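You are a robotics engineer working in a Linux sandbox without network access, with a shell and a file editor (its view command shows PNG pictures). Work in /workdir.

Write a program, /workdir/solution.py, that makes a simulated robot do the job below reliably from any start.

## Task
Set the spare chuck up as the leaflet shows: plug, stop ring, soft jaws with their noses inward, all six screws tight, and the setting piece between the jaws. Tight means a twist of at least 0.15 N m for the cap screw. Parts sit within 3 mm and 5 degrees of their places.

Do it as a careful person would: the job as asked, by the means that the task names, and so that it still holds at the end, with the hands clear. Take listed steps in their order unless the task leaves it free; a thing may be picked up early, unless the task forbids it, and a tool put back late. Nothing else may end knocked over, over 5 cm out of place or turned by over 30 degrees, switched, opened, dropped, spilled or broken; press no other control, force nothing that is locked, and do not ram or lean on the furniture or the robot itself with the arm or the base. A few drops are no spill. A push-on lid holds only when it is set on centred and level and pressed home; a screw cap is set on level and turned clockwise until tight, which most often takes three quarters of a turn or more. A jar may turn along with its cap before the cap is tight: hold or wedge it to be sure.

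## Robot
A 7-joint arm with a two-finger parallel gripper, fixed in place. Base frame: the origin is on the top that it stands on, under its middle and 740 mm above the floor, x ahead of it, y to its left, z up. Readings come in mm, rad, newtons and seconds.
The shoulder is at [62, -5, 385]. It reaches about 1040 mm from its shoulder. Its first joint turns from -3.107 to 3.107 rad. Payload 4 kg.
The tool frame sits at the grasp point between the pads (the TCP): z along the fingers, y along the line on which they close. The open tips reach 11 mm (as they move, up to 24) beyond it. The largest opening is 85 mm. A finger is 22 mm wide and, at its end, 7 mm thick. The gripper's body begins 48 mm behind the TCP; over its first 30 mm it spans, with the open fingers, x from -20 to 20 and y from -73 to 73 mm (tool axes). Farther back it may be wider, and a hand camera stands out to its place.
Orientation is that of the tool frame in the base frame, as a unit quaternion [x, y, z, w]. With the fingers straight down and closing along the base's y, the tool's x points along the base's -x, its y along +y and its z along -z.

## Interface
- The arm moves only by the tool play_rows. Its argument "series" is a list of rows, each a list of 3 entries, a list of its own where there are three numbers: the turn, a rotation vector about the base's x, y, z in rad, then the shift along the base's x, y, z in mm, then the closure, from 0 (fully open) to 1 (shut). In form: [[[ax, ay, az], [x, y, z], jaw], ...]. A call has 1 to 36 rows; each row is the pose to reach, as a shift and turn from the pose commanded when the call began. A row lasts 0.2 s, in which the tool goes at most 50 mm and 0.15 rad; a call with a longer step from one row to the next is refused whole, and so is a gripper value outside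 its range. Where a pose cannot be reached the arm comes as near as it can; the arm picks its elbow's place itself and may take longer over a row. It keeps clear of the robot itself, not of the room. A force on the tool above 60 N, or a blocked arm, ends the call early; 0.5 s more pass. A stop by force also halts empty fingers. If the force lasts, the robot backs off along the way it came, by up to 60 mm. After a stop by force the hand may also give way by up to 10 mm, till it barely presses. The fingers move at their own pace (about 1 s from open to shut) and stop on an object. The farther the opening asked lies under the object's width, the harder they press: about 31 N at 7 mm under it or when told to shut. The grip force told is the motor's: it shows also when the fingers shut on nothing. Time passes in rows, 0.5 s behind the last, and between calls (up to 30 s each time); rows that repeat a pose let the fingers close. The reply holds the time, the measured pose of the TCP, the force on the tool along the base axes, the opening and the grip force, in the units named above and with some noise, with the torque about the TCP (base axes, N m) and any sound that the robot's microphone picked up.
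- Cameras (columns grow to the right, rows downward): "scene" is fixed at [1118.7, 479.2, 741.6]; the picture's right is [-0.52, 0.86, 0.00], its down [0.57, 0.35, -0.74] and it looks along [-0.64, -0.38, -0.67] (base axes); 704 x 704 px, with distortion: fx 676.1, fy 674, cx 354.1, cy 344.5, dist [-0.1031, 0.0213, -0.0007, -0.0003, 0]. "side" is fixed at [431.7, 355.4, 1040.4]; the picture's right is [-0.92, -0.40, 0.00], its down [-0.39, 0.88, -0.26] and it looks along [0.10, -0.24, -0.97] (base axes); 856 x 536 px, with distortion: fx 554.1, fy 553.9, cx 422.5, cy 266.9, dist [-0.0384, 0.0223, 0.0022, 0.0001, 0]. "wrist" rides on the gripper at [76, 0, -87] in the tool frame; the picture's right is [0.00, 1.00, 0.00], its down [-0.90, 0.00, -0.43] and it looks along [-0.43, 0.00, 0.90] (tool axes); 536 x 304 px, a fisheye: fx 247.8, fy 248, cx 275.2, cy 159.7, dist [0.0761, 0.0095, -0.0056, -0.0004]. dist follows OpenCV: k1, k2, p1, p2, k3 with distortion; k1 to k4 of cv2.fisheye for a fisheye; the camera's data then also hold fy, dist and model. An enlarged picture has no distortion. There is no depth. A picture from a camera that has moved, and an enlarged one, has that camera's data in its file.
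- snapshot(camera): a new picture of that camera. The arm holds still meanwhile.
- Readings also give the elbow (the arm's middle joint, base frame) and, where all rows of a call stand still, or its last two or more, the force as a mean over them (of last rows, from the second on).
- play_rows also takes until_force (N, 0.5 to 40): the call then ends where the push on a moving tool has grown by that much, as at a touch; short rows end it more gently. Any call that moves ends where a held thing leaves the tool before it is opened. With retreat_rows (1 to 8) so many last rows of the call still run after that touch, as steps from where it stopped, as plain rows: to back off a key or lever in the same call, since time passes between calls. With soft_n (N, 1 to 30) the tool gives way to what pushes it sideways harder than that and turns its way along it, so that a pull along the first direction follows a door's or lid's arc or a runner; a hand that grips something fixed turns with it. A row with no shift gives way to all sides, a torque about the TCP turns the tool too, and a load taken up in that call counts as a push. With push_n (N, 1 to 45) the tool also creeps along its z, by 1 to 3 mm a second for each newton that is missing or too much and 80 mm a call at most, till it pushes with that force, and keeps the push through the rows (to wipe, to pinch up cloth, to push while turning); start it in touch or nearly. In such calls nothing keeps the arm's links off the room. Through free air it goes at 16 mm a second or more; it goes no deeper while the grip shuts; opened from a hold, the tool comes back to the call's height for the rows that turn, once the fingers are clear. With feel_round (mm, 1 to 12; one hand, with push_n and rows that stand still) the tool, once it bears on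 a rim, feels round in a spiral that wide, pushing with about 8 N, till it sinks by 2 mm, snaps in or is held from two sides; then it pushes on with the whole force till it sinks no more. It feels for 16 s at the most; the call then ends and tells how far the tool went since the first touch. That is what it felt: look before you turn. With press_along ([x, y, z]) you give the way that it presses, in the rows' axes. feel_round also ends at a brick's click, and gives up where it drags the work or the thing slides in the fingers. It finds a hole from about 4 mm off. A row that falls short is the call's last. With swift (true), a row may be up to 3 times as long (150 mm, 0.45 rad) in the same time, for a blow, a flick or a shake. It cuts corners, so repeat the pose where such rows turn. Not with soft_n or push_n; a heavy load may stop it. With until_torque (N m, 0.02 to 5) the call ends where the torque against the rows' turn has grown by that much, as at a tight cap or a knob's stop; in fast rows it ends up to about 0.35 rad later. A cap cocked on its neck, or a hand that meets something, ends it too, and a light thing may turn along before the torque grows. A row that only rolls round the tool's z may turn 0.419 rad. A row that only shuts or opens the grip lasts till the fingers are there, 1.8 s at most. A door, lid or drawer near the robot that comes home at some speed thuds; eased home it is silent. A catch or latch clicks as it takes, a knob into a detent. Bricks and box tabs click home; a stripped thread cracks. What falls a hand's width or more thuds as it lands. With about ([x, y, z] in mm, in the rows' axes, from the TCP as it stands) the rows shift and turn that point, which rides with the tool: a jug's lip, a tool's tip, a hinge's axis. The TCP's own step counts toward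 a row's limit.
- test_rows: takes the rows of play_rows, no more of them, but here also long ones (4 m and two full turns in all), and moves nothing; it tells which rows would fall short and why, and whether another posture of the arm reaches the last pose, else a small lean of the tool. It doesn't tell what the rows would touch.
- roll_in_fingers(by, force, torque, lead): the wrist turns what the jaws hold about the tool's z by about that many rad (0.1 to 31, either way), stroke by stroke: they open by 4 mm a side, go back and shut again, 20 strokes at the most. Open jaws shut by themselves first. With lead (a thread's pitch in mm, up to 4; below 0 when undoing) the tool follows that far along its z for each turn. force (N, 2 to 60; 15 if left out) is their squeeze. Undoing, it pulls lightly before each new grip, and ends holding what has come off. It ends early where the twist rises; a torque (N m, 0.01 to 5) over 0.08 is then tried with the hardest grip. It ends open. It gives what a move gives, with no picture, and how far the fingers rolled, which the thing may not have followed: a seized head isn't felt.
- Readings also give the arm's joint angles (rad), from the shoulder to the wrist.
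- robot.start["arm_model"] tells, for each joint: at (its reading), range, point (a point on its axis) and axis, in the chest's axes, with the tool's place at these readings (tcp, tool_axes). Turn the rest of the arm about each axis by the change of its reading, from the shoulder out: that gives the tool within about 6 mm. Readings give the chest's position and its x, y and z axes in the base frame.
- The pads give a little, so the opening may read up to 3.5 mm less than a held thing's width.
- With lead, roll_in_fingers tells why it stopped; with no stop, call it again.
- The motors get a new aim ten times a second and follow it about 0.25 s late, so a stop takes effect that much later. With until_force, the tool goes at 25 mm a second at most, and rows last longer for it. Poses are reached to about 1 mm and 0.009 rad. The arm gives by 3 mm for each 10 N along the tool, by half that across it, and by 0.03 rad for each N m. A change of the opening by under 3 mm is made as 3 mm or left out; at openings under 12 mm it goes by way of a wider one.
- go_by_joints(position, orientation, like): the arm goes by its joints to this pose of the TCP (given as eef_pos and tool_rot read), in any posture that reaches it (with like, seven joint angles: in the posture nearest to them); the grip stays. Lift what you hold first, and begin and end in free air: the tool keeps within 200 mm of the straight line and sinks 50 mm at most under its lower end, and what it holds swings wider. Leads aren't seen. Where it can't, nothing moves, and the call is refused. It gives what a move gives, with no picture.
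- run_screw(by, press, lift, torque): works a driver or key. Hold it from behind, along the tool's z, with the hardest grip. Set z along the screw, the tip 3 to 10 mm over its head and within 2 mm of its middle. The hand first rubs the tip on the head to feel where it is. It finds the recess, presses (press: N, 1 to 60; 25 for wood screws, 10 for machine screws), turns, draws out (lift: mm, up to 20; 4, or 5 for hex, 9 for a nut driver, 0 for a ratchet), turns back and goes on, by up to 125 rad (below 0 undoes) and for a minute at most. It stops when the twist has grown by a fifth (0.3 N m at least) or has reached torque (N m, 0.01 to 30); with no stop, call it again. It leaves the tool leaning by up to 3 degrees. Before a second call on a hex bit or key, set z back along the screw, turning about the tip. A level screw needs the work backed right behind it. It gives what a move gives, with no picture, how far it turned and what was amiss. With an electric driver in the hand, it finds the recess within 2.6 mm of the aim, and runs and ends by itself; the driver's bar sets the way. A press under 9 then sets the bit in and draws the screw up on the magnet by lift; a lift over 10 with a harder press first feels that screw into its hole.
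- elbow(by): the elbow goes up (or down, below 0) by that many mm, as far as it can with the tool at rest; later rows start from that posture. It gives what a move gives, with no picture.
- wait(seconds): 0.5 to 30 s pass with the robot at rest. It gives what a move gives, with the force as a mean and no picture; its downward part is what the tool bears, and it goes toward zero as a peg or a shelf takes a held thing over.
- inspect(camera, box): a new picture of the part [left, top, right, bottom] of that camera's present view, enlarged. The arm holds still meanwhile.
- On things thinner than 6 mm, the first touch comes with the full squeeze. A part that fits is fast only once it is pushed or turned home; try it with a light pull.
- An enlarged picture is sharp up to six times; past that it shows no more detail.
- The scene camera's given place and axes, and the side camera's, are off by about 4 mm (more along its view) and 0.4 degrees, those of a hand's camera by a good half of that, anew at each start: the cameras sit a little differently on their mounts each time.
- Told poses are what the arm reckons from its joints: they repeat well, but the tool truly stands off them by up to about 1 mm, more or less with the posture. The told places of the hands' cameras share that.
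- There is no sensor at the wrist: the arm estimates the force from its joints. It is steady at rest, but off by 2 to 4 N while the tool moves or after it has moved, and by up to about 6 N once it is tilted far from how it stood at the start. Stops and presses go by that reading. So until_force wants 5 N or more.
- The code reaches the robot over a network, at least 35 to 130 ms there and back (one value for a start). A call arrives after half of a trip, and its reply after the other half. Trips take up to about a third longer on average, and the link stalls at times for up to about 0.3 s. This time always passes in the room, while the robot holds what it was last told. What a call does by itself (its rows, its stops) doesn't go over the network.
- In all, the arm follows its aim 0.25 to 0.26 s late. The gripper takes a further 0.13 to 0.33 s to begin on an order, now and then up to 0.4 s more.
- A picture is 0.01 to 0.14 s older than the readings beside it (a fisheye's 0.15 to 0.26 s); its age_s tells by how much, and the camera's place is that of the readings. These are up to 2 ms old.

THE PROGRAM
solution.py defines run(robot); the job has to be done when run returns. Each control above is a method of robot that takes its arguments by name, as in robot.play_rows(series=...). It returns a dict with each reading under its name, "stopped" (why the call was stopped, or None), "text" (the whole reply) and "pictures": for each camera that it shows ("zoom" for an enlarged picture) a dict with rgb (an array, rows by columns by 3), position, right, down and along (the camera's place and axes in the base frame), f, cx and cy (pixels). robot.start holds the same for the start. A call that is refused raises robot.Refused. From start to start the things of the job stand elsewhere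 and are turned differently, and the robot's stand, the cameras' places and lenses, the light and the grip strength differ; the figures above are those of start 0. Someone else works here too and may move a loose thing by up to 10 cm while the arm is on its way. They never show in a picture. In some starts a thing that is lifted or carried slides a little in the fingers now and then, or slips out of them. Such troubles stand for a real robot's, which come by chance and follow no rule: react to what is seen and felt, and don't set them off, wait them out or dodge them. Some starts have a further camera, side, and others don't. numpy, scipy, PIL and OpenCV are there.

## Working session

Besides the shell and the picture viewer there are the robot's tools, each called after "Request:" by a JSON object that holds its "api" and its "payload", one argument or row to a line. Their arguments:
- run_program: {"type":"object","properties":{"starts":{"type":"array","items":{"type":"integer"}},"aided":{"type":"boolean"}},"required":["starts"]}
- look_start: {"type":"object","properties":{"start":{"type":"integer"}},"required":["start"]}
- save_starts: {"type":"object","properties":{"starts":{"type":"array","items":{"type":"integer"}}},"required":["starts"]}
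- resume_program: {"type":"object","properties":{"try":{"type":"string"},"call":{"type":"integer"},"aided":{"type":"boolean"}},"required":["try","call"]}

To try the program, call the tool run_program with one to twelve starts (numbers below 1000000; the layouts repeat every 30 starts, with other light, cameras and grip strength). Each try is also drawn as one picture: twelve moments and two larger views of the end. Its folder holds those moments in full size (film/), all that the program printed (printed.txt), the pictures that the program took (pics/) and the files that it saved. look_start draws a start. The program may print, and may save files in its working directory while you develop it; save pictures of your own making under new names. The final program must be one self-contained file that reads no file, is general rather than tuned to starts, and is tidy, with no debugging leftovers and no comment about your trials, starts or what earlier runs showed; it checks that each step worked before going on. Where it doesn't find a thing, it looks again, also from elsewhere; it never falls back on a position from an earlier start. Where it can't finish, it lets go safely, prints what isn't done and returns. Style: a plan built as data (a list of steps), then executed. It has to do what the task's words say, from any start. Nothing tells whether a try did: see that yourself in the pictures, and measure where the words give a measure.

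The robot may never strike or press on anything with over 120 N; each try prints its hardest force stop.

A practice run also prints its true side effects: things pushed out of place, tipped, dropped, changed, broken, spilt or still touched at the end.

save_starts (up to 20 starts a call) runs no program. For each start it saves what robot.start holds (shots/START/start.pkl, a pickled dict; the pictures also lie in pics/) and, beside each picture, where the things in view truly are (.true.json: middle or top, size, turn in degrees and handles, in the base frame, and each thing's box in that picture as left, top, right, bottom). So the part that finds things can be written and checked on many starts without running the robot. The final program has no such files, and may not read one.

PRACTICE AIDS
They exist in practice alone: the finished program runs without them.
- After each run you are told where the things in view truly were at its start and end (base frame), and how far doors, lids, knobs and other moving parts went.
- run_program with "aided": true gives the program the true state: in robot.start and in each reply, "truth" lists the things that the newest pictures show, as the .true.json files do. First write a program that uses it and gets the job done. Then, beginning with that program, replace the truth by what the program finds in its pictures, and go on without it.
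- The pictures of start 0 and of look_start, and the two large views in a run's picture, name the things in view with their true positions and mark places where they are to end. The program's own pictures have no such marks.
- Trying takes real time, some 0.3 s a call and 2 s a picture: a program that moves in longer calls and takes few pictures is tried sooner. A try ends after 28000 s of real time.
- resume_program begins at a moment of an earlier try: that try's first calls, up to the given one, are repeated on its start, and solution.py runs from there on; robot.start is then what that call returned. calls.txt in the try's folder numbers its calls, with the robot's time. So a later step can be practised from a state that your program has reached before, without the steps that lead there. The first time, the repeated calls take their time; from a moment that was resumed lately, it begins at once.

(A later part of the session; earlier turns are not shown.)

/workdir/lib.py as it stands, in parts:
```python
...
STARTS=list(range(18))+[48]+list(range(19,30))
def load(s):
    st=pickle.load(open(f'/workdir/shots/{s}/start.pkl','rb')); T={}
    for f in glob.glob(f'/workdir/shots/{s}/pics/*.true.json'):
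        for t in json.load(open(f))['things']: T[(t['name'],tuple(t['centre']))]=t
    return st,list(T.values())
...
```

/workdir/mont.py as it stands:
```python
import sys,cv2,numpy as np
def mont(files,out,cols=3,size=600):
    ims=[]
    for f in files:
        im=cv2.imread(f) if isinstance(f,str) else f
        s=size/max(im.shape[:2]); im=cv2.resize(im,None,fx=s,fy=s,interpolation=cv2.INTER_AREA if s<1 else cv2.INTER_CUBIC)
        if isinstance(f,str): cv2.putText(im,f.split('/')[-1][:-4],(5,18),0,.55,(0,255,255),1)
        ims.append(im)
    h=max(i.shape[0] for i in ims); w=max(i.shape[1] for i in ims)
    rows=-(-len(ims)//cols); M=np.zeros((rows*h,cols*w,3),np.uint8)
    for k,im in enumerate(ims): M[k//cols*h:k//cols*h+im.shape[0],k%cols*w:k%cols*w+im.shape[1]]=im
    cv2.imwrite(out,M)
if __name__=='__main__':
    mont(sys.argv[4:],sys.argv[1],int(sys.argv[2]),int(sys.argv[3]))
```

```bash
cd /workdir && cat src/g_job.py; cat src/x_dev* hooks.py lib.py sub.py
```

```text
# ---------------------------------------------------------------- handling

Load = namedtuple("Load", "stance hold")


class Handler:
    """Finds, takes, carries and sets down things."""

    def __init__(self, robot):
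        self.arm, self.bench = Arm(robot), Bench()
        self.home = self.arm.aim
        self.chuck = None
        self.load = None
        self.spare_holes = []

    @property
    def held(self):
        """The pose of what the fingers hold."""
        return self.arm.tool @ inverse(self.load.hold.tool)

    def check_grip(self):
        if self.load and self.arm.opening < self.load.hold.width - 4:
            name, self.load = self.load.stance.name, None
            raise Trouble(f"the {name} slipped out of the fingers")

    def expect_free(self, stopped):
        """Checks that a move met nothing and lost nothing."""
        if stopped:
            self.arm.rest()
        self.check_grip()
        if stopped:
            raise Trouble(f"the arm was stopped: {stopped}")

    def outline(self):
        """Points all over the hand and its load, in the tool frame."""
        points = hand_points(self.arm.opening)
        if self.load:
            points = np.vstack([points, carry(inverse(self.load.hold.tool), self.load.stance.shape.points[::3])])
        return points

    def raised(self, tool, height):
        """The pose drawn back until the hand and its load are at that height, or None if that cannot be done."""
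        points, bodies, linkage = self.outline(), self.bench.bodies(), self.arm.linkage
        rise = height - carry(tool, points)[:, 2].min()
        if rise <= 0:
            return tool
        inward = unit((linkage.shoulder - tool[:3, 3]) * (1, 1, 0))
        room = min(clearance(carry(tool, points), bodies) - 1, 5)
        for way in (-tool[:3, 2], Z, Z + 0.5 * inward, Z - 0.5 * inward):
            path = [shifted(tool, share * rise * way / max(way[2], 0.3)) for share in (0.25, 0.5, 0.75, 1)]
            if all(linkage.posture(step) is not None and clearance(carry(step, points), bodies) > room for step in path):
                return path[-1]
        return None

    def free_between(self, start, end):
        """Whether a move by the joints between two poses keeps clear of everything."""
        arm, linkage, points, bodies = self.arm, self.arm.linkage, self.outline(), self.bench.bodies()
        first, last = arm.joints, linkage.posture(end)
        if linkage.posture(arm.aim) is not None and linkage.posture(start) is not None:
            first = first + wrap(linkage.posture(start) - linkage.posture(arm.aim))
        error = start[:3, 3] - linkage.forward(first)[:3, 3]
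        for share in np.linspace(0, 1, 21):
            hand = carry(shifted(linkage.forward(first + share * (last - first)), (1 - share) * error), points)
            if clearance(hand, bodies) < 14 or hand[:, 2].min() < 48:
                return False
        return True

    def travel(self, goal, rests=0):
        """Goes to a pose, over whatever stands between."""
        arm = self.arm
        for height in (0, 60, 100, 135, 180, 230, 290):
            start, end = self.raised(arm.aim, height), self.raised(goal, height)
            if start is not None and end is not None and arm.linkage.posture(end) is not None and self.free_between(start, end):
                if start is not arm.aim:
                    self.expect_free(arm.move(start))
                self.expect_free(arm.swing_to(end, arm.linkage.posture(end)))
                if end is not goal:
                    self.expect_free(arm.move(goal, rests=rests))
                return
        raise Trouble("there is no free way for the hand")

    def overlook(self, point):
        """A wide picture of the bench round a point, from the hand's camera; None if the arm cannot get there."""
        arm, options = self.arm, []
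        for tilt, yaw in itertools.product((25, 10, 40, -5), range(0, 360, 30)):
            camera = pose(axes=hand_axes(yaw * DEG, tilt * DEG)) @ arm.mount
            tool = pose(point - 340 * camera[:3, 2], camera[:3, :3]) @ inverse(arm.mount)
            joints = arm.linkage.posture(tool, spare=15)
            if joints is not None and clearance(carry(tool, hand_points(85)), self.bench.bodies(), 30) >= 30:
                options.append((np.abs(joints - arm.joints).max() + abs(tilt - 25) / 20, tool))
        if not options:
            return None
        self.travel(min(options, key=lambda option: option[0])[1])
        arm.grip(85)
        return arm.look(point, 200)

    def lookouts(self, point):
        """Ever further pictures in which to look for a thing that was last known to be at the point."""
        arm, middle = self.arm, self.chuck[:3, 3]
        yield self.overlook(point * (1, 1, 0))
        self.travel(self.home)
        for camera in arm.corrections:
            yield arm.snapshot(camera)
        outward = heading(middle - arm.linkage.shoulder)
        for bearing in (0, 50, 110, 160, 200, 250, 310):
            yield self.overlook(middle + 270 * towards(outward + bearing * DEG))

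    def candidates(self, name):
        """Sightings of the thing, for as long as more can be found."""
        known = self.bench.known(name)
        views = self.lookouts((known[0].pose if known else self.chuck)[:3, 3])
        while True:
            while self.bench.known(name):
                yield self.bench.known(name)[0]
            view = next((view for view in views if view), None)
            if view is None:
                raise Trouble(f"no {name} was found")
            self.bench.scan(view, [stance for stance in STANCES if stance.name == name], self.chuck[:3, 3])

    def examine(self, sighting):
        """A close look at a sighting, which is corrected, or dropped if the thing is not there."""
        stance, shape = sighting.stance, sighting.stance.shape
        view = self.arm.look(carry(sighting.pose, shape.middle), shape.radius + 18)
        self.bench.forget(sighting)
        fit = pin_down(view, stance, footing(stance, sighting.pose), min(stance.half.min() + 1, 14), self.bench.bodies())
        top = carry(fit.pose @ inverse(stance.rest), stance.top)
        if fit.quality < 0.35 or share(view, top, stance.colour) < 0.3:
            return None
        found = Sighting(stance, fit.pose, 1.0 + fit.quality)
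        self.bench.note(found)
        return found

    def approach(self, sighting, seat):
        """Brings the open hand over a thing. Gives its exact sighting, a hold and the seat served, or None."""
        arm = self.arm
        for looks in range(4):
            hold = choose_hold(arm.linkage, sighting, seat, self.bench.bodies(without=[sighting]), arm.aim)
            if hold is None:
                break
            stand_off = backed(sighting.pose @ hold.tool, STAND_OFF)
            distance, angle = gap(arm.aim, stand_off)
            if looks and distance < 20 and angle < 20 * DEG:
                return sighting, hold, seat
            arm.closure = 1 - hold.opening / 85
            self.travel(stand_off, rests=1)
            if abs(arm.opening - hold.opening) > 3:
                arm.grip(hold.opening)
            sighting = self.examine(sighting)
            if sighting is None:
                return None
        self.bench.forget(sighting)
        return None

    def take(self, sighting, hold):
        arm, stance = self.arm, sighting.stance
        tool = sighting.pose @ hold.tool
        if abs(arm.opening - hold.opening) > 3:
            arm.grip(hold.opening)
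        if gap(arm.aim, backed(tool, STAND_OFF))[1] > 3 * DEG:
            self.expect_free(arm.move(backed(tool, STAND_OFF)))
        touched = arm.feel_to(backed(tool, 32), tool)
        if not touched:
            arm.grip(0)
        if touched or not -3.5 < arm.opening - hold.width < 2:
            arm.grip(hold.opening)
            arm.move(backed(tool, STAND_OFF))
            raise Trouble(f"the fingers did not get hold of the {stance.name}")
        self.bench.forget(sighting)
        self.load = Load(stance, hold)
        self.expect_free(arm.move(shifted(tool, (48 if stance.name == "key" else 30) * Z), speed=75))

    def fetch(self, name, seat):
        """Gets a thing of that name into the fingers, held so that it can be put on the seat."""
        if self.load:
            return
        for sighting in self.candidates(name):
            found = self.approach(sighting, seat)
            if found:
                self.take(*found[:2])
                return

    def check_hold(self):
        """Measures how the thing lies in the fingers."""
        arm, shape = self.arm, self.load.stance.shape
        view = arm.look(carry(self.held, shape.middle), shape.radius + 12)
        self.check_grip()
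        fit = fit_in_fingers(view, shape, self.held, arm.tool)
        if shape is not SCREW and shape is not KEY:
            self.load = self.load._replace(hold=self.load.hold._replace(tool=inverse(fit.pose) @ arm.tool))

    def set_down(self, seat):
        """Puts what the fingers hold on the seat and lets go. Gives the pose meant."""
        arm, name = self.arm, self.load.stance.name
        place = best_variant(arm.linkage, seat, self.load.hold, self.bench.bodies())
        if place is None:
            raise Trouble(f"the {name} is not held so that it can be set down")

        def over(height, offset=(0, 0, 0)):
            tool = shifted(place, height * Z) @ self.load.hold.tool
            return shifted(tool, rot(heading(tool[:3, 1]) * Z) @ offset)

        self.travel(over(seat.entry + 12), rests=1)
        for offset in ((0, 0, 0), (0, 0.9, 0), (0, -0.9, 0), (0.9, 0, 0), (-0.9, 0, 0), (0, 1.8, 0), (0, -1.8, 0)):
            self.check_hold()
            self.expect_free(arm.move(over(seat.entry + 12, offset), over(seat.entry + 4, offset), speed=40, rests=1))
            arm.feel_to(over(seat.drop or -2.5, offset), force=8, speed=15)
            self.check_grip()
            if (self.held - place)[2, 3] < seat.drop + 3:
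                break
            self.expect_free(arm.move(over(seat.entry + 12, offset), rests=1))
        else:
            raise Trouble(f"the {name} does not go into its place")
        opening, self.load = self.load.hold.width + 7, None
        arm.grip(opening)
        self.expect_free(arm.move(shifted(arm.aim, STAND_OFF * Z), rests=1))
        return place


# ---------------------------------------------------------------- the job

HEAD_LOOSE, HEAD_TIGHT = 111.3, 105.7              # heights of a screw's head, dropped in and tight
SOCKET, PITCH = 4.4, 1.25
STROKE = 246.5 * DEG                               # four flats of the socket and the key's play in it
PHASES = np.array([0, 10, 20, 30, -10, -20]) * DEG
NUDGES = 0.9 * np.array([X, Y, -X, -Y])
TIGHTENING_TORQUE = 0.4


class Job(Handler):

    def survey(self):
        arm, bench = self.arm, self.bench
        views = {camera: View(arm.cameras[camera]) for camera in arm.corrections}
        seen = sightings(views["scene"], CHUCK_BODY, np.zeros(3), 1000)
        if not seen:
            raise Trouble("the chuck is not in sight")
        middle = seen[0].pose[:3, 3] * (1, 1, 0)
        leaflet = max((find_leaflet(view, middle) for view in views.values()), key=lambda fit: fit.quality)
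        bench.fixed.append(LEAFLET.at(leaflet.pose))

        outward, close_views = heading(middle - arm.linkage.shoulder), []
        for bearing in sorted((-60, -140, -220, -300), reverse=arm.joints[6] > 0):
            self.travel(pose(middle + 175 * Z, hand_axes(outward + bearing * DEG)))
            close_views.append(arm.look(middle + 75 * Z, 100))
            if len(close_views) == 1:
                self.chuck = pin_down(close_views[0], WHOLE_CHUCK, level(*middle), 22).pose
                middle = self.chuck[:3, 3] * (1, 1, 0)
        self.chuck, arm.mount, quality = calibrate(close_views, self.chuck, arm.mount)
        if quality < 0.5:
            raise Trouble("the chuck could not be measured")

        for camera, view in views.items():
            fit = pin_down(view, WHOLE_CHUCK, footing(WHOLE_CHUCK, self.chuck), 18, bench.fixed, turning=False)
            if fit.quality > 0.4:
                arm.corrections[camera] = (self.chuck - fit.pose)[:3, 3]
                view.pose = shifted(view.pose, arm.corrections[camera])
        view = views["scene"]
        plate = pin_down(view, BASE_PLATE, level(*middle), 3, bench.fixed).pose
        bench.fixed += CHUCK.bodies(self.chuck) + PLATE.bodies(plate)[:1]
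        block, stand = (sightings(view, stance, middle, 600, bench.fixed)[0].pose for stance in FIXTURES)
        bench.fixed += BLOCK.bodies(block) + KEY_STAND.bodies(stand)
        for x, y in BLOCK_HOLES:
            bench.note(Sighting(SCREW_IN_BLOCK, block @ level(x, y, HOLE_FLOOR), 0.5))
        bench.note(Sighting(KEY_IN_STAND, stand @ KEY_IN_STAND.rest, 0.5))
        bench.scan(view, [stance for stance in STANCES if stance.name != "screw"], middle)
        self.key_seat = Seat(KEY, stand @ KEY_IN_STAND.rest, 2, 34, 0)
        self.floors = {}
        self.gauged = None

    def fit_part(self, name, seat):
        seat = seat._replace(place=self.chuck @ seat.place)
        self.fetch(name, seat)
        place = self.set_down(seat)
        view = self.arm.look(carry(place, seat.shape.middle), seat.shape.radius + 12)
        fit = refine([view], seat.shape, place, np.array([2, 2, 1, 0.02, 0.02, 0.05]), screens=self.bench.bodies())
        self.bench.fitted += seat.shape.bodies(place)

    def take_key(self):
        """Gets the key into the fingers, unless it is there, and makes sure where its tip is."""
        if not self.load:
            self.fetch("key", self.key_seat)
            view = self.arm.look(carry(self.key_seat.place, 20 * Z), 55)
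            stand = pin_down(view, FIXTURES[1], footing(KEY_IN_STAND, self.key_seat.place), 8, KEY.bodies(self.held), turning=False)
            self.key_seat = self.key_seat._replace(place=stand.pose @ KEY_IN_STAND.rest)
        if self.gauged is not self.load:
            self.sight_key()
            self.touch_off()
            self.gauged = self.load

    def touch_off(self):
        """Measures how far the key stands out, by a touch on the chuck's face."""
        arm = self.arm
        spot = carry(self.chuck, 44 * towards(60 * DEG) + FACE * Z)
        self.travel(self.key_at(spot + 16 * Z, heading(self.held[:3, 0])), rests=1)
        if not arm.feel_to(self.key_at(spot - 14 * Z, heading(self.held[:3, 0])), force=6, speed=15):
            raise Trouble("the key does not touch the chuck")
        self.check_grip()
        tool = level(0, 0, self.held[2, 3] - spot[2]) @ self.load.hold.tool
        print("  touch_off", self.held[2, 3] - spot[2])
        self.load = self.load._replace(hold=self.load.hold._replace(tool=tool))
        self.expect_free(arm.move(shifted(arm.aim, 60 * Z)))

    def sight_key(self):
        """Measures how the key lies in the fingers: from the side, half a turn apart, so that the camera's errors cancel."""
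        arm, tip = self.arm, carry(self.chuck, 135 * Z)
        across = heading(camera_pose(arm.cameras["scene"])[:3, 3] - tip) + np.pi / 2

        def poses(yaw):
            return sorted((self.key_at(tip, yaw + half) for half in (0, np.pi)), key=lambda tool: gap(tool, arm.aim)[1])

        yaw = cheapest(across + np.array([0, 25, -25]) * DEG, lambda yaw: 10 * abs(yaw - across),
                       lambda yaw: sum(strain(arm.linkage, tool) for tool in poses(yaw)))
        measured = []
        for tool in poses(yaw):
            self.travel(tool)
            view = arm.look(carry(self.held, 55 * Z), 75, "scene")
            view.screens = hand_screens(arm.opening, arm.tool)
            fit = fit_in_fingers(view, KEY, self.held, arm.tool)
            if fit.quality < 0.3:
                raise Trouble("the key cannot be made out in the fingers")
            measured.append(inverse(fit.pose) @ arm.tool)
        self.load = self.load._replace(hold=self.load.hold._replace(tool=between(*measured, 0.5)))

    def return_key(self):
        self.take_key()
        self.set_down(self.key_seat)
        self.bench.fitted += KEY.bodies(self.key_seat.place)

    def key_at(self, tip, yaw):
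        """The tool's pose that holds the key upright with its tip there."""
        return level(*tip, yaw) @ self.load.hold.tool

    def tap(self, floor, yaw):
        """Lowers the key into a socket with its floor there; gives how far over that the tip was stopped."""
        arm = self.arm
        height = max(floor[2], min(self.held[2, 3], floor[2] + SOCKET)) + SOCKET + 3
        lifted = shifted(arm.aim, max(height - self.held[2, 3], 0) * Z)
        self.expect_free(arm.move(lifted, lifted, self.key_at((*floor[:2], height), yaw), rests=1))
        arm.feel_to(self.key_at(floor - 3 * Z, yaw), force=6, speed=15)
        self.check_grip()
        return self.held[2, 3] - floor[2]

    def engage(self, floor, yaw, phases):
        """Taps until the key sinks into the socket; gives the place of its tip and its yaw there."""
        for phases in (phases, PHASES + 5 * DEG):
            heights = []
            for nudge, phase in [*((0, phase) for phase in phases), *((nudge, 0) for nudge in NUDGES)]:
                heights.append(self.tap(floor + nudge, yaw + phase))
                if heights[-1] < 1.7:
                    return floor + nudge + heights[-1] * Z, yaw + phase
                if heights[-1] > SOCKET + 2:
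                    raise Trouble("the key has shifted in the fingers")
            floor = floor + 0.7 * NUDGES[np.argmin(heights[-len(NUDGES):])]
        raise Trouble("the key does not find the socket")

    def tighten(self, spot):
        """Turns a screw in, stroke by stroke, until the twist rises with its head down on the jaw."""
        self.take_key()
        arm, phases = self.arm, PHASES
        floor = carry(self.chuck, (*spot, self.floors.get(spot, HEAD_LOOSE - SOCKET)))
        yaw = heading(floor - arm.linkage.shoulder) + np.pi - heading(-self.load.hold.tool[:3, 0]) + 100 * DEG
        self.travel(self.key_at(floor + 22 * Z, yaw))
        for _ in range(10):
            floor, yaw = self.engage(floor, yaw, phases)
            turns = np.linspace(0, STROKE, 31)[1:]
            stopped = arm.play([self.key_at(floor - PITCH * turn / (2 * np.pi) * Z, yaw - turn) for turn in turns], until_torque=TIGHTENING_TORQUE)
            self.check_grip()
            turn = (yaw - heading(self.held[:3, 0]) + 0.5) % (2 * np.pi) - 0.5 if stopped else STROKE
            floor[2] = self.floors[spot] = floor[2] - PITCH * turn / (2 * np.pi)
            if stopped and floor[2] < HEAD_TIGHT - SOCKET + 1.2:
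                self.expect_free(arm.move(shifted(arm.aim, 25 * Z), speed=60))
                return
            lifted = shifted(arm.aim, (SOCKET + 3) * Z)
            back = [self.key_at(floor + (SOCKET + 3) * Z, yaw - left) for left in np.arange(0, turn, turns[0])[::-1]]
            self.expect_free(arm.play([lifted] * 2 + back))
            phases = PHASES if stopped else PHASES[:1]
        raise Trouble("the screw does not get tight")

    def withdraw(self):
        self.expect_free(self.arm.move(self.raised(self.arm.aim, 230)))


JAW_PLACES = [level(0, 0, 0, third) @ level(JAW_RADIUS, 0, MASTER_TOP) for third in THIRDS]
SCREW_SPOTS = [tuple(carry(place, (x, 0, 0))[:2]) for place in JAW_PLACES for x in JAW_HOLES]

Step = namedtuple("Step", "what action arguments")
PLAN = [
    Step("find and measure the chuck", Job.survey, ()),
    Step("put the plug in the bore", Job.fit_part, ("plug", Seat(PLUG, level(0, 0, 54), 24, 16, 0))),
    Step("put the stop ring on the plug", Job.fit_part, ("stop ring", Seat(RING, level(0, 0, FACE), 24, 14, 5))),
    *[Step(f"set soft jaw {number}, nose inward", Job.fit_part, ("soft jaw", Seat(JAW, place, 1, 3, 0)))
      for number, place in enumerate(JAW_PLACES, 1)],
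    *[Step(f"put in screw {number}", Job.fit_part, ("screw", Seat(SCREW, level(*spot, HEAD_LOOSE - 33), 24, 29, 7)))
      for number, spot in enumerate(SCREW_SPOTS, 1)],
    Step("take the key", Job.take_key, ()),
    *[Step(f"tighten screw {number}", Job.tighten, (spot,)) for number, spot in enumerate(SCREW_SPOTS, 1)],
    Step("put the key back in its stand", Job.return_key, ()),
    Step("put the setting piece between the jaws", Job.fit_part, ("setting piece", Seat(PIECE, level(0, 0, 86), 24, 21, 0))),
    Step("take the hand clear", Job.withdraw, ()),
]


def run(robot):
    job = Job(robot)
    for index, step in enumerate(PLAN):
        for _ in range(3):
            try:
                step.action(job, *step.arguments)
                break
            except Trouble as trouble:
                print(f"Trying to {step.what}: {trouble}.")
                job.gauged = None
        else:
            print("Not done:", "; ".join(left.what for left in PLAN[index:]))
            return
    print("The chuck is set up.")

# dev hooks
import pickle, time, sys
np.set_printoptions(precision=2, suppress=True, linewidth=190)
_count = [0]
def overlay(v, sh, T, screens=(), k=1.0):
    im = cv2.resize((255*(v.rgb[:, :, ::-1]/255.)**.7).astype(np.uint8), None, fx=k, fy=k, interpolation=cv2.INTER_CUBIC)
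    for u in (v.project(carry(T, sh.visible(T, v.eye, [*v.screens, *screens])[0]))+.5)*k-.5:
        cv2.circle(im, tuple(int(x) for x in np.clip(np.round(u), -9999, 9999)), 1, (0, 255, 0), -1)
    return im
def show(tag, v, sh, T, screens=()):
    _count[0] += 1
    cv2.imwrite('o%03d_%s.jpg' % (_count[0], tag.replace(' ', '_')), overlay(v, sh, T, screens))
    return _count[0]
def brief(T): return '%s rv%s' % (T[:3, 3].round(2), np.degrees(rotvec(T[:3, :3])).round(1))
def hand(T): return '%s yaw%.0f tilt%.0f' % (T[:3, 3].round(1), np.degrees(heading(T[:3, 1])) - 90, np.degrees(np.arcsin(-T[2, 0])))
SHAPES = {id(v): k for k, v in list(globals().items()) if isinstance(v, Shape)}

# dev run hooks
_calls = [0]; _fits = []; _job = [None]
_call = Arm.call
def call(self, control, aim, **a):
    r = _call(self, control, aim, **a); g = self.reading; _calls[0] += 1
    extra = [l for l in g['text'].split('\n') if any(w in l.lower() for w in ('sound', 'hear', 'thud', 'click', 'crack'))]
    print('    #%d t%.1f %s%s %s e%s F%s Mz%.2f w%.1f q3,7%s %s %s' % (_calls[0], g['time_s'], control[:4], len(a.get('series', ())) or '', hand(self.tool), (self.tool - aim)[:3, 3].round(1), g['force'], g['moment'][2], g['grip_width'], self.joints[[2, 6]].round(1), (r or '')[:140], extra or ''))
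    return r
Arm.call = call
_view = Arm.view
def view(self, picture, camera):
    _calls[0] += 1; v = _view(self, picture, camera); v.n = _calls[0]; return v
Arm.view = view
def keep(tag, v, sh, guess, fit, screens):
    n = show('%s_%s' % (tag, SHAPES.get(id(sh))), v, sh, fit.pose, screens); a = _job[0].arm
    R = a.tool[:3, :3] if tag in ('check_hold', 'sight_key') else np.eye(3)
    print('  o%03d %s %s q%.2f at %s d%s dr%s' % (n, tag, SHAPES.get(id(sh)), fit.quality, brief(fit.pose), R.T @ (carry(fit.pose, sh.middle) - carry(guess, sh.middle)), np.degrees(R.T @ rotvec(fit.pose[:3, :3] @ guess[:3, :3].T)).round(1)))
    if hasattr(v, 'n'):
        _fits.append(dict(tag=tag, shape=SHAPES.get(id(sh)), jpg=cv2.imencode('.png', v.rgb)[1], pose=v.pose, focal=v.focal, centre=v.centre, tool=a.tool, opening=a.opening, guess=guess, fit=tuple(fit), n=v.n))
_refine = refine
def refine(views, shape, guess, *a, **k):
    fit = _refine(views, shape, guess, *a, **k); who = sys._getframe(1).f_code.co_name
    if who not in ('<listcomp>', 'pin_down', '<genexpr>', 'fit_in_fingers'): keep(who, views[0], shape, guess, fit, k.get('screens', ()))
    return fit
_pin = pin_down
def pin_down(view, stance, guess, reach, screens=(), **k):
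    fit = _pin(view, stance, guess, reach, screens, **k); who = sys._getframe(1).f_code.co_name
    if who != 'sightings':
        keep(who, view, stance.shape, guess @ stance.rest, fit, screens)
        if who == 'examine': print('     colour %.2f' % share(view, carry(fit.pose @ inverse(stance.rest), stance.top), stance.colour))
    return fit
_fif = fit_in_fingers
def fit_in_fingers(view, shape, expected, tool):
    fit = _fif(view, shape, expected, tool); keep(sys._getframe(1).f_code.co_name, view, shape, expected, fit, ()); return fit
_cal = calibrate
def calibrate(*a):
    r = _cal(*a); print('  chuck', brief(r[0]), 'mount', brief(r[1]), 'q%.2f' % r[2]); return r
_scan = Bench.scan
def scan(self, view, stances, *a):
    t = time.process_time(); _scan(self, view, stances, *a)
    print('  scan %.1fs' % (time.process_time() - t), ['%s %s %.2f' % (s.stance.name, s.pose[:2, 3].round(), s.score) for s in self.loose if s.stance is not SCREW_IN_BLOCK])
Bench.scan = scan
_tap = Job.tap
def tap(self, head, yaw):
    d = _tap(self, head, yaw); print('  tap floor %s yaw %.0f height %.1f' % (head, np.degrees(yaw), d)); return d
Job.tap = tap
_named = {k: v for k, v in list(globals().items()) if isinstance(v, (Shape, Stance))}
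_named.update({'%s%d' % (k, i): s for k in ('STANCES', 'FIXTURES') for i, s in enumerate(globals()[k])})
_ids = {id(v): k for k, v in _named.items()}
_classes = {k: v for k, v in list(globals().items()) if isinstance(v, type) and v.__module__ == __name__}
class _P(pickle.Pickler):
    def persistent_id(self, o):
        if type(o).__name__ == 'Robot': return 'robot'
        if isinstance(o, type) and _classes.get(o.__name__) is o: return 'class ' + o.__name__
        return _ids.get(id(o))
def logged(step):
    def action(job, *a):
        _job[0] = job; print('== %s  (call %d, t %.0f, wall %.0f)' % (step.what, _calls[0], job.arm.reading['time_s'], time.time() - _t0))
        with open('state%03d.pkl' % _calls[0], 'wb') as f: _P(f).dump((step.what, job))
        step.action(job, *a)
    return step._replace(action=action)
_t0 = time.time()
if 'SKIP' in globals(): PLAN = [s for s in PLAN if not any(w in s.what for w in SKIP)]
PLAN = [logged(s) for s in PLAN]
_run = run
def run(robot):
    global PLAN, Job
    if 'RESUME' in globals():
        class U(pickle.Unpickler):
            def persistent_load(self, k): return robot if k == 'robot' else _classes[k[6:]] if k.startswith('class ') else _named[k]
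        what, job = U(open('/workdir/runs/%s/state%03d.pkl' % RESUME, 'rb')).load(); _calls[0] = RESUME[1]
        PLAN = PLAN[[s.what for s in PLAN].index(what):]; Job = lambda robot: job
    try: _run(robot)
    finally: pickle.dump(_fits, open('fits.pkl', 'wb')); print('wall', time.time() - _t0, 'cpu', time.process_time())
import pickle,glob,json,sys
sys.path.insert(0,"/workdir")
exec(''.join(open(f).read() for f in sorted(glob.glob('/workdir/src/[a-w]_*.py'))+['/workdir/src/x_dev.py']))
from mont import mont
STARTS=list(range(18))+[48]+list(range(19,30))
def load(s):
    st=pickle.load(open(f'/workdir/shots/{s}/start.pkl','rb')); T={}
    for f in glob.glob(f'/workdir/shots/{s}/pics/*.true.json'):
        for t in json.load(open(f))['things']: T[(t['name'],tuple(t['centre']))]=t
    return st,list(T.values())
def fits(pattern, tag=None, shape=None):
    for f in sorted(glob.glob('/workdir/runs/%s/fits.pkl' % pattern)):
        for r in pickle.load(open(f,'rb')):
            if (tag and r['tag']!=tag) or (shape and r['shape']!=shape): continue
            v=View.__new__(View); v.rgb=cv2.imdecode(r['jpg'],1); v.pose=r['pose']; v.focal=r['focal']; v.centre=r['centre']; v.size=np.array(v.rgb.shape[1::-1])
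            v.tones=cv2.GaussianBlur(16*np.sqrt(v.rgb.astype(np.float32)),(0,0),0.9); v.tool=r['tool']; v.screens=hand_screens(r['opening'],r['tool']); r['run']=f.split('/')[-2]
            yield v,r
def sub(p,*pairs):
    s=open(p).read()
    for a,b in pairs:
        assert s.count(a)>=1,(p,a)
        s=s.replace(a,b)
    open(p,'w').write(s)
def cut(p,start,end,new):
    s=open(p).read(); a=s.index(start); b=s.index(end,a) if end else len(s)
    open(p,'w').write(s[:a]+new+s[b:])
```

```bash
cd /workdir; ls runs; ls runs/016_start3 | head -40; cat tmp/prof.py mont.py
```

```text
003_start0
004_start0
005_start0
006_start0
007_start0
008_start0
009_start0
010_start0
011_start0
012_start0
013_start0
014_start0
015_start1
015_start2
016_start10
016_start11
016_start13
016_start14
016_start17
016_start29
016_start3
016_start4
016_start5
016_start6
016_start7
016_start9
calls.txt
film
film.png
fits.pkl
o001_survey_CHUCK.jpg
o002_survey_CHUCK.jpg
o003_survey_CHUCK.jpg
o004_survey_PLATE.jpg
o005_examine_PLUG.jpg
o006_check_hold_PLUG.jpg
o007_xwrist_CHUCK.jpg
o008_xscene_CHUCK.jpg
o009_xside_CHUCK.jpg
o010_check_hold_PLUG.jpg
o011_xwrist_CHUCK.jpg
o012_xscene_CHUCK.jpg
o013_xside_CHUCK.jpg
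o014_check_hold_PLUG.jpg
o015_xwrist_CHUCK.jpg
o016_xscene_CHUCK.jpg
o017_xside_CHUCK.jpg
o018_fit_part_PLUG.jpg
o019_examine_RING.jpg
o020_check_hold_RING.jpg
o021_fit_part_RING.jpg
o022_examine_JAW.jpg
o023_examine_JAW.jpg
o024_examine_JAW.jpg
o025_check_hold_JAW.jpg
o026_fit_part_JAW.jpg
o027_examine_JAW.jpg
o028_examine_JAW.jpg
o029_check_hold_JAW.jpg
o030_fit_part_JAW.jpg
o031_examine_JAW.jpg
o032_check_hold_JAW.jpg
o033_fit_part_JAW.jpg
o034_examine_SCREW.jpg
o035_check_hold_SCREW.jpg
o036_fit_part_SCREW.jpg
exec(open('/workdir/lib.py').read())
from scipy.signal import find_peaks
def profile(items, pts, dirs, label, span=2.0):
    st=np.arange(-span,span+.01,0.05); acc=[]
    for v,T in items:
        P=pts[:,None]+st[:,None]*dirs[:,None]
        ok=unhidden(carry(T,pts),v.eye,v.screens)&v.shows(v.project(carry(T,pts)),20)
        if ok.sum()<3: continue
        val=sample(v.tones,v.project(carry(T,P[ok])))
        acc.append(np.linalg.norm(np.gradient(val,axis=1),axis=2).mean(0))
    g=np.mean(acc,0); pk=find_peaks(g,prominence=0.05*g.max())[0]
    print(label,len(acc),[(round(st[i],2),round(float(g[i]),2)) for i in pk])
def ring(c,r,z,n=72):
    d=np.array([towards(2*np.pi*k/n) for k in range(n)]); return np.array([*c,z])+r*d,d
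def it(shape,tag='examine',q=.5): return [(v,r['fit'][0]) for v,r in fits('016*',tag,shape) if r['fit'][1]>q]
I=it('PLUG'); profile(I,*ring((0,0),23,16),'plug r23 z16'); profile(I,*ring((0,0),8,30),'stud r8 z30')
I=it('RING'); profile(I,*ring((0,0),25,16),'ring r25 z16'); profile(I,*ring((0,0),9,16),'ring r9')
I=it('PIECE'); profile(I,*ring((0,0),27,40),'piece r27 z40')
I=it('SCREW'); profile(I,*ring((0,0),6,33),'screw r6 z33',1.2); profile(I,*ring((0,0),3.3,33),'socket r3.3',1.2)
I=it('JAW')
for x in JAW_HOLES:
    p,d=ring((x,0),7.8,28); profile(I,p,d,'jaw hole %d'%x)
    for nm,sel in (('+x',d[:,0]>.9),('-x',d[:,0]<-.9),('+y',d[:,1]>.9),('-y',d[:,1]<-.9)): profile(I,p[sel],d[sel],'     '+nm,1.2)
for a,b,n in (((30,-12,28),(30,12,28),X),((-30,-5,28),(-30,5,28),-X),((-20,15,28),(28,15,28),Y),((-20,-15,28),(28,-15,28),-Y),((-29,8,28),(-23,14,28),unit(Y-X)),((-29,-8,28),(-23,-14,28),unit(-Y-X))):
    p=line(a,b,1)[0]; profile(I,p,np.tile(n,(len(p),1)),'jaw edge %s'%n)
I=[(v,pose((0,0,16))@r['fit'][0]*1) for v,r in fits('016*','fit_part','PLUG')]
profile(I,*ring((0,0),23,0),'seated plug top')
I=it('CHUCK','xwrist'); profile(I,*ring((0,0),24,70),'bore r24')
import sys,cv2,numpy as np
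def mont(files,out,cols=3,size=600):
    ims=[]
    for f in files:
        im=cv2.imread(f) if isinstance(f,str) else f
        s=size/max(im.shape[:2]); im=cv2.resize(im,None,fx=s,fy=s,interpolation=cv2.INTER_AREA if s<1 else cv2.INTER_CUBIC)
        if isinstance(f,str): cv2.putText(im,f.split('/')[-1][:-4],(5,18),0,.55,(0,255,255),1)
        ims.append(im)
    h=max(i.shape[0] for i in ims); w=max(i.shape[1] for i in ims)
    rows=-(-len(ims)//cols); M=np.zeros((rows*h,cols*w,3),np.uint8)
    for k,im in enumerate(ims): M[k//cols*h:k//cols*h+im.shape[0],k%cols*w:k%cols*w+im.shape[1]]=im
    cv2.imwrite(out,M)
if __name__=='__main__':
    mont(sys.argv[4:],sys.argv[1],int(sys.argv[2]),int(sys.argv[3]))
```

View /workdir/start0/pics/000_scene.png

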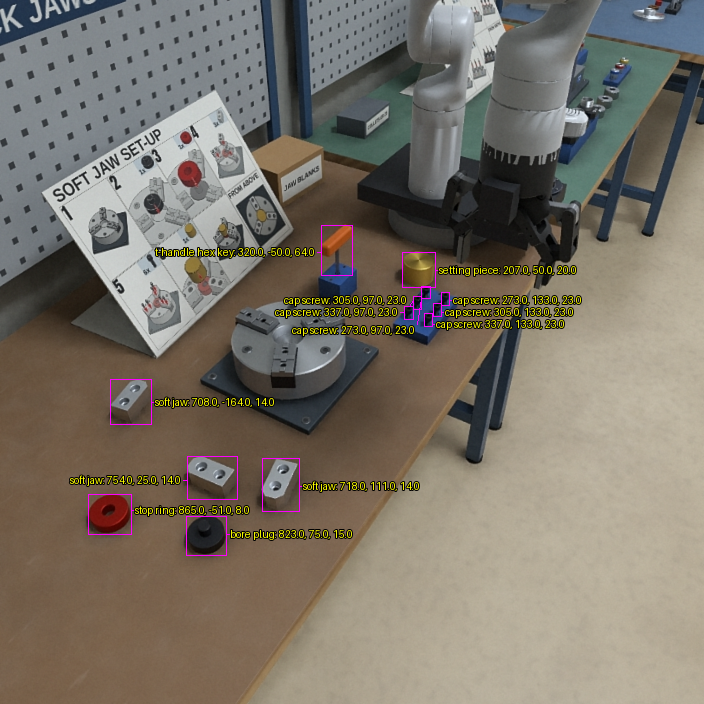

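```bash
cd /workdir && for s in 3 6 9 11 13; do echo "--- $s"; grep -n -B2 -E "left the tool" runs/016_start$s/printed.txt | cut -c1-170 | grep -v "^--"; grep -c "^==" runs/016_start$s/printed.txt; done; ls runs/016_start3 | grep -v "^o0\|^o1\|^state"
```

```text
--- 3
74-    #65 t101.0 play1 [ 365.6 -247.9   29.6] yaw-162 tilt0 e[0.1 0.1 0. ] F[1.7, 0.2, 4.1] Mz0.05 w30.0 q3,7[-0.  1.]  
75-    #66 t102.0 play2 [ 365.3 -247.6   59.4] yaw-162 tilt0 e[-0.2  0.4 -0.2] F[0.5, -0.3, -0.7] Mz0.02 w30.0 q3,7[-0.  1.]  
76:    #67 t103.6 play4 [ 365.1 -247.8  165.4] yaw-162 tilt-0 e[-0.4  0.2  0.8] F[1.7, 1.0, 1.3] Mz0.07 w0.0 q3,7[-0.  1.] stopped in row 4: the held thing left the tool;
407-  touch_off -1.2162247783685558
408-    #340 t677.1 play2 [440.8 -69.5 266.2] yaw56 tilt-0 e[-0.1  0.   0.3] F[-0.7, -0.1, -1.0] Mz0.09 w18.0 q3,7[ 0. -2.]  
409:    #341 t688.3 go_b [479.4 -16.7 263.5] yaw-84 tilt-0 e[-0.4 -0.7 -0.2] F[-0.1, 1.8, 2.1] Mz0.11 w0.0 q3,7[-0.   1.7] the held thing left the tool; the commanded pos
19
--- 6
42-    #35 t69.7 play1 [832.7 -81.8  27.6] yaw-180 tilt-12 e[ 0.1  0.1 -0.1] F[0.9, -0.7, 0.5] Mz0.12 w50.0 q3,7[-0.   0.1]  
43-    #36 t70.7 play2 [832.3 -81.7  57.8] yaw-180 tilt-12 e[-0.3  0.2  0.1] F[1.3, -1.4, -2.7] Mz0.14 w50.0 q3,7[-0.   0.1]  
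44:    #37 t72.2 play3 [817.9 -81.9 127.9] yaw-180 tilt-12 e[0.2 0.1 0.2] F[0.7, -1.5, 0.1] Mz0.08 w25.9 q3,7[-0.   0.1] stopped in row 3: the held thing left the tool; t
76-    #64 t121.8 play2 [733.9 105.6  59.1] yaw-180 tilt0 e[-1.  -0.  -0.5] F[0.1, -1.6, -2.6] Mz0.05 w30.1 q3,7[ 0.  -0.1]  
77-    #65 t123.2 play4 [734.1 105.4 164.5] yaw-180 tilt0 e[-0.8 -0.2 -0.1] F[1.7, -0.9, -2.0] Mz0.11 w30.1 q3,7[ 0.  -0.1]  
78:    #66 t128.0 go_b [654.8  53.1 164.6] yaw-267 tilt-0 e[83.5 33.6  0. ] F[1.5, -0.6, -0.8] Mz0.05 w0.0 q3,7[ 0.  -1.6] the held thing left the tool; the commanded pos
104-    #87 t160.1 play1 [738.7 -23.1  29.6] yaw-150 tilt0 e[-0.2  0.1  0. ] F[0.6, -0.9, 0.2] Mz-0.01 w30.1 q3,7[-0.   0.6]  
105-    #88 t161.0 play2 [738.7 -22.7  59.4] yaw-150 tilt0 e[-0.2  0.5 -0.2] F[0.9, -0.4, -1.9] Mz0.01 w30.1 q3,7[-0.   0.6]  
106:    #89 t162.5 play4 [738.8 -23.3 164.2] yaw-150 tilt0 e[-0.1 -0.1 -0.4] F[1.2, -0.6, -0.1] Mz0.11 w0.0 q3,7[-0.   0.6] stopped in row 4: the held thing left the tool
153-    #129 t236.6 play10 [336.4 133.1  54.9] yaw-166 tilt0 e[-0.5  0.5 -0. ] F[0.5, -1.2, 0.2] Mz0.07 w21.6 q3,7[ 0.  -0.1]  
154-    #130 t237.9 play1 [336.5 132.7  54.9] yaw-166 tilt0 e[-0.4  0.1 -0. ] F[0.5, -1.4, -0.5] Mz0.05 w12.8 q3,7[ 0.  -0.1]  
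155:    #131 t239.2 play2 [336.6 132.4  84.9] yaw-166 tilt0 e[-0.3 -0.2 -0. ] F[0.6, -2.0, 0.0] Mz0.06 w0.0 q3,7[ 0.  -0.1] stopped in row 2: the held thing left the tool
18
--- 9
349-== tighten screw 2  (call 288, t 541, wall 486)
350-    #289 t542.0 play1 [560.1  12.1 263.1] yaw-215 tilt-0 e[-0.1 -0.4 -0.4] F[-0.9, 0.5, -1.6] Mz0.02 w18.0 q3,7[ 0.6 -0.3]  
351:    #290 t548.5 go_b [583.1  26.2 263.4] yaw-78 tilt-0 e[-0.6 -0.6 -0.1] F[-0.3, 0.8, 0.7] Mz0.04 w0.0 q3,7[0.  1.7] the held thing left the tool; the commanded pose 
18
--- 11
98-    #86 t132.6 play2 [637.5 116.5  59.7] yaw-193 tilt0 e[-0.4  0.1  0.1] F[0.9, -1.5, -1.6] Mz0.01 w30.0 q3,7[ 0.  -0.4]  
99-    #87 t134.0 play4 [636.9 116.7 164.5] yaw-193 tilt0 e[-1.   0.3 -0.1] F[1.5, -0.9, -0.2] Mz0.06 w30.0 q3,7[ 0.  -0.4]  
100:    #88 t137.2 go_b [613.6  94.7 164.8] yaw-163 tilt-0 e[144.7  75.    0.2] F[1.2, -0.7, 2.8] Mz0.00 w0.0 q3,7[0.  0.1] the held thing left the tool; the commanded po
9
--- 13
495-== tighten screw 4  (call 404, t 928, wall 796)
496-    #405 t929.1 play2 [480.2  14.6 316.5] yaw39 tilt-1 e[-0.5  0.2  0.7] F[1.8, 0.2, -2.7] Mz-0.12 w18.0 q3,7[ 1.2 -2. ]  
497:    #406 t936.7 go_b [451.2  18.  295.2] yaw-153 tilt-1 e[ -4.8  -8.7 -20.6] F[1.0, -1.6, -0.2] Mz-0.25 w0.0 q3,7[0.4 0.6] the held thing left the tool; the commanded
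23
calls.txt
film
film.png
fits.pkl
pics
printed.txt
solution.py
```

```bash
cd /workdir && python3 - <<'E'
exec(open('/workdir/lib.py').read())
for s in STARTS:
    st,T=load(s)
    ch=[t for t in T if 'chuck' in t['name']]
    d={}
    for t in T: d.setdefault(t['name'],[]).append(tuple(int(x) for x in t['centre'][:2]))
    if s==0: print(d.keys()); print(T[0])
    print(s,'side' in st['pictures'],' '.join('%s%s'%(k.split()[-1][:4],v if len(v)<4 else v[:1]) for k,v in d.items()).replace(', ',','))
E
```

```text
dict_keys(['bore plug', 'stop ring', 'setting piece', 'soft jaw', 'cap screw', 't-handle hex key'])
{'name': 'bore plug', 'centre': [823.0, 75.0, 15.0], 'size': [46.0, 46.0, 30.0], 'yaw': 31.0, 'tilt': 0, 'foot_top_z': [0.0, 30.0], 'box': [186, 516, 226, 555]}
0 True plug[(823,75)] ring[(865,-51)] piec[(207,50)] jaw[(718,111),(754,25),(708,-164)] scre[(337,133)] key[(320,-50)]
1 True plug[(873,65)] ring[(784,-107)] piec[(206,-95)] jaw[(719,101),(676,10),(702,-116)] scre[(337,133)] leaf[(562,-273)] key[(320,-50)] cart[(60,-355)]
2 True plug[(559,652)] ring[(667,495)] piec[(194,60)] jaw[(444,521),(541,516),(592,386)] scre[(180,297)] key[(297,155)] leaf[(636,169)]
3 True plug[(208,-250)] ring[(175,-19)] piec[(840,-76)] jaw[(283,-213),(366,-248),(322,7)] scre[(663,-233)]
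4 True plug[(848,88)] ring[(817,-142)] piec[(196,-76)] jaw[(768,146),(689,128),(703,-71)] scre[(337,133)] leaf[(390,-299)] key[(320,-50)]
5 True plug[(515,651)] ring[(607,506)] piec[(176,121)] jaw[(427,537),(505,509),(590,380)] scre[(180,297)] key[(297,155)] leaf[(684,180)]
6 True plug[(866,82)] ring[(836,-82)] piec[(163,-102)] jaw[(586,170),(736,106),(739,-24)] scre[(337,133)] key[(320,-50)]
7 True plug[(567,606)] ring[(721,451)] piec[(181,38)] jaw[(430,527),(566,468),(610,410)] scre[(215,262)] leaf[(627,100)] key[(332,120)]
8 True plug[(856,107)] ring[(826,-80)] piec[(164,54)] jaw[(611,130),(742,71),(695,-87)] scre[(426,173)]
9 True plug[(851,99)] ring[(842,-14)] piec[(159,53)] jaw[(663,136),(730,57),(720,-60)] scre[(337,133)] leaf[(620,-273)] key[(320,-50)]
10 True plug[(813,129)] ring[(830,11)] piec[(202,25)] jaw[(725,137),(737,46),(737,-86)] scre[(337,133)] leaf[(607,-259)] key[(320,-50)]
11 True plug[(824,84)] ring[(839,-6)] piec[(246,40)] jaw[(638,117),(745,15),(728,-78)] scre[(337,133)] key[(320,-50)] leaf[(607,-275)]
12 True plug[(540,594)] ring[(711,468)] piec[(207,57)] jaw[(405,606),(412,498),(534,483)] scre[(180,297)] key[(297,155)]
13 True plug[(780,173)] ring[(840,-46)] piec[(231,-28)] jaw[(587,161),(683,80),(723,-24)] scre[(337,133)] key[(320,-50)]
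14 True plug[(445,679)] ring[(576,647)] piec[(195,130)] jaw[(323,619),(401,558),(500,514)] scre[(109,368)] leaf[(538,210)] key[(226,226)]
15 True plug[(565,663)] ring[(706,450)] piec[(255,56)] jaw[(438,576),(541,396),(648,363)] scre[(180,297)] key[(297,155)]
16 True plug[(835,144)] ring[(869,-41)] piec[(185,-106)] jaw[(690,175),(719,32),(751,-76)] scre[(337,133)] key[(320,-50)]
17 True plug[(208,-277)] ring[(161,-201)] piec[(829,-80)] jaw[(337,-224),(303,-136),(260,0)] scre[(663,-233)] key[(680,-50)] leaf[(363,164)]
48 True plug[(863,119)] ring[(788,-67)] piec[(190,-83)] jaw[(636,167),(724,109),(674,15)] scre[(337,133)] key[(320,-50)]
19 True plug[(835,65)] ring[(877,-22)] piec[(174,55)] jaw[(736,155),(683,50),(678,-27)] scre[(337,133)]
20 True plug[(850,143)] ring[(877,7)] piec[(193,-91)] jaw[(614,150),(712,25),(703,-61)] scre[(337,133)] key[(320,-50)]
21 True plug[(798,90)] ring[(838,-125)] piec[(205,-33)] jaw[(658,122),(689,-3),(730,-77)] scre[(337,133)] key[(320,-50)]
22 True plug[(864,77)] ring[(870,-63)] piec[(220,-1)] jaw[(733,119),(726,40),(745,-58)] scre[(337,133)] leaf[(429,-262)] key[(320,-50)]
23 True plug[(871,78)] ring[(835,-125)] piec[(177,47)] jaw[(641,159),(720,67),(740,-33)] scre[(337,133)] key[(320,-50)]
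24 True plug[(460,715)] ring[(650,590)] piec[(185,118)] jaw[(332,624),(483,573),(563,509)] scre[(109,368)] key[(226,226)] leaf[(497,223)]
25 True plug[(534,688)] ring[(619,516)] piec[(296,119)] jaw[(429,601),(359,558),(586,347)] scre[(144,332)] key[(262,191)] leaf[(578,124)]
26 True plug[(496,687)] ring[(579,610)] piec[(149,83)] jaw[(332,595),(405,577),(512,558)] scre[(109,368)] key[(226,226)]
27 True plug[(906,53)] ring[(842,-110)] piec[(216,-101)] jaw[(711,139),(672,79),(749,57)] scre[(337,133)] key[(320,-50)] leaf[(630,-319)]
28 True plug[(832,81)] ring[(829,-124)] piec[(194,-52)] jaw[(659,134),(698,4),(683,-91)] scre[(337,133)] key[(320,-50)]
29 True plug[(78,-813)] ring[(-28,-780)] piec[(-39,-209)] jaw[(148,-686),(3,-671),(-88,-691)] scre[(133,-337)] key[(-50,-320)] leaf[(-329,-469)]
```

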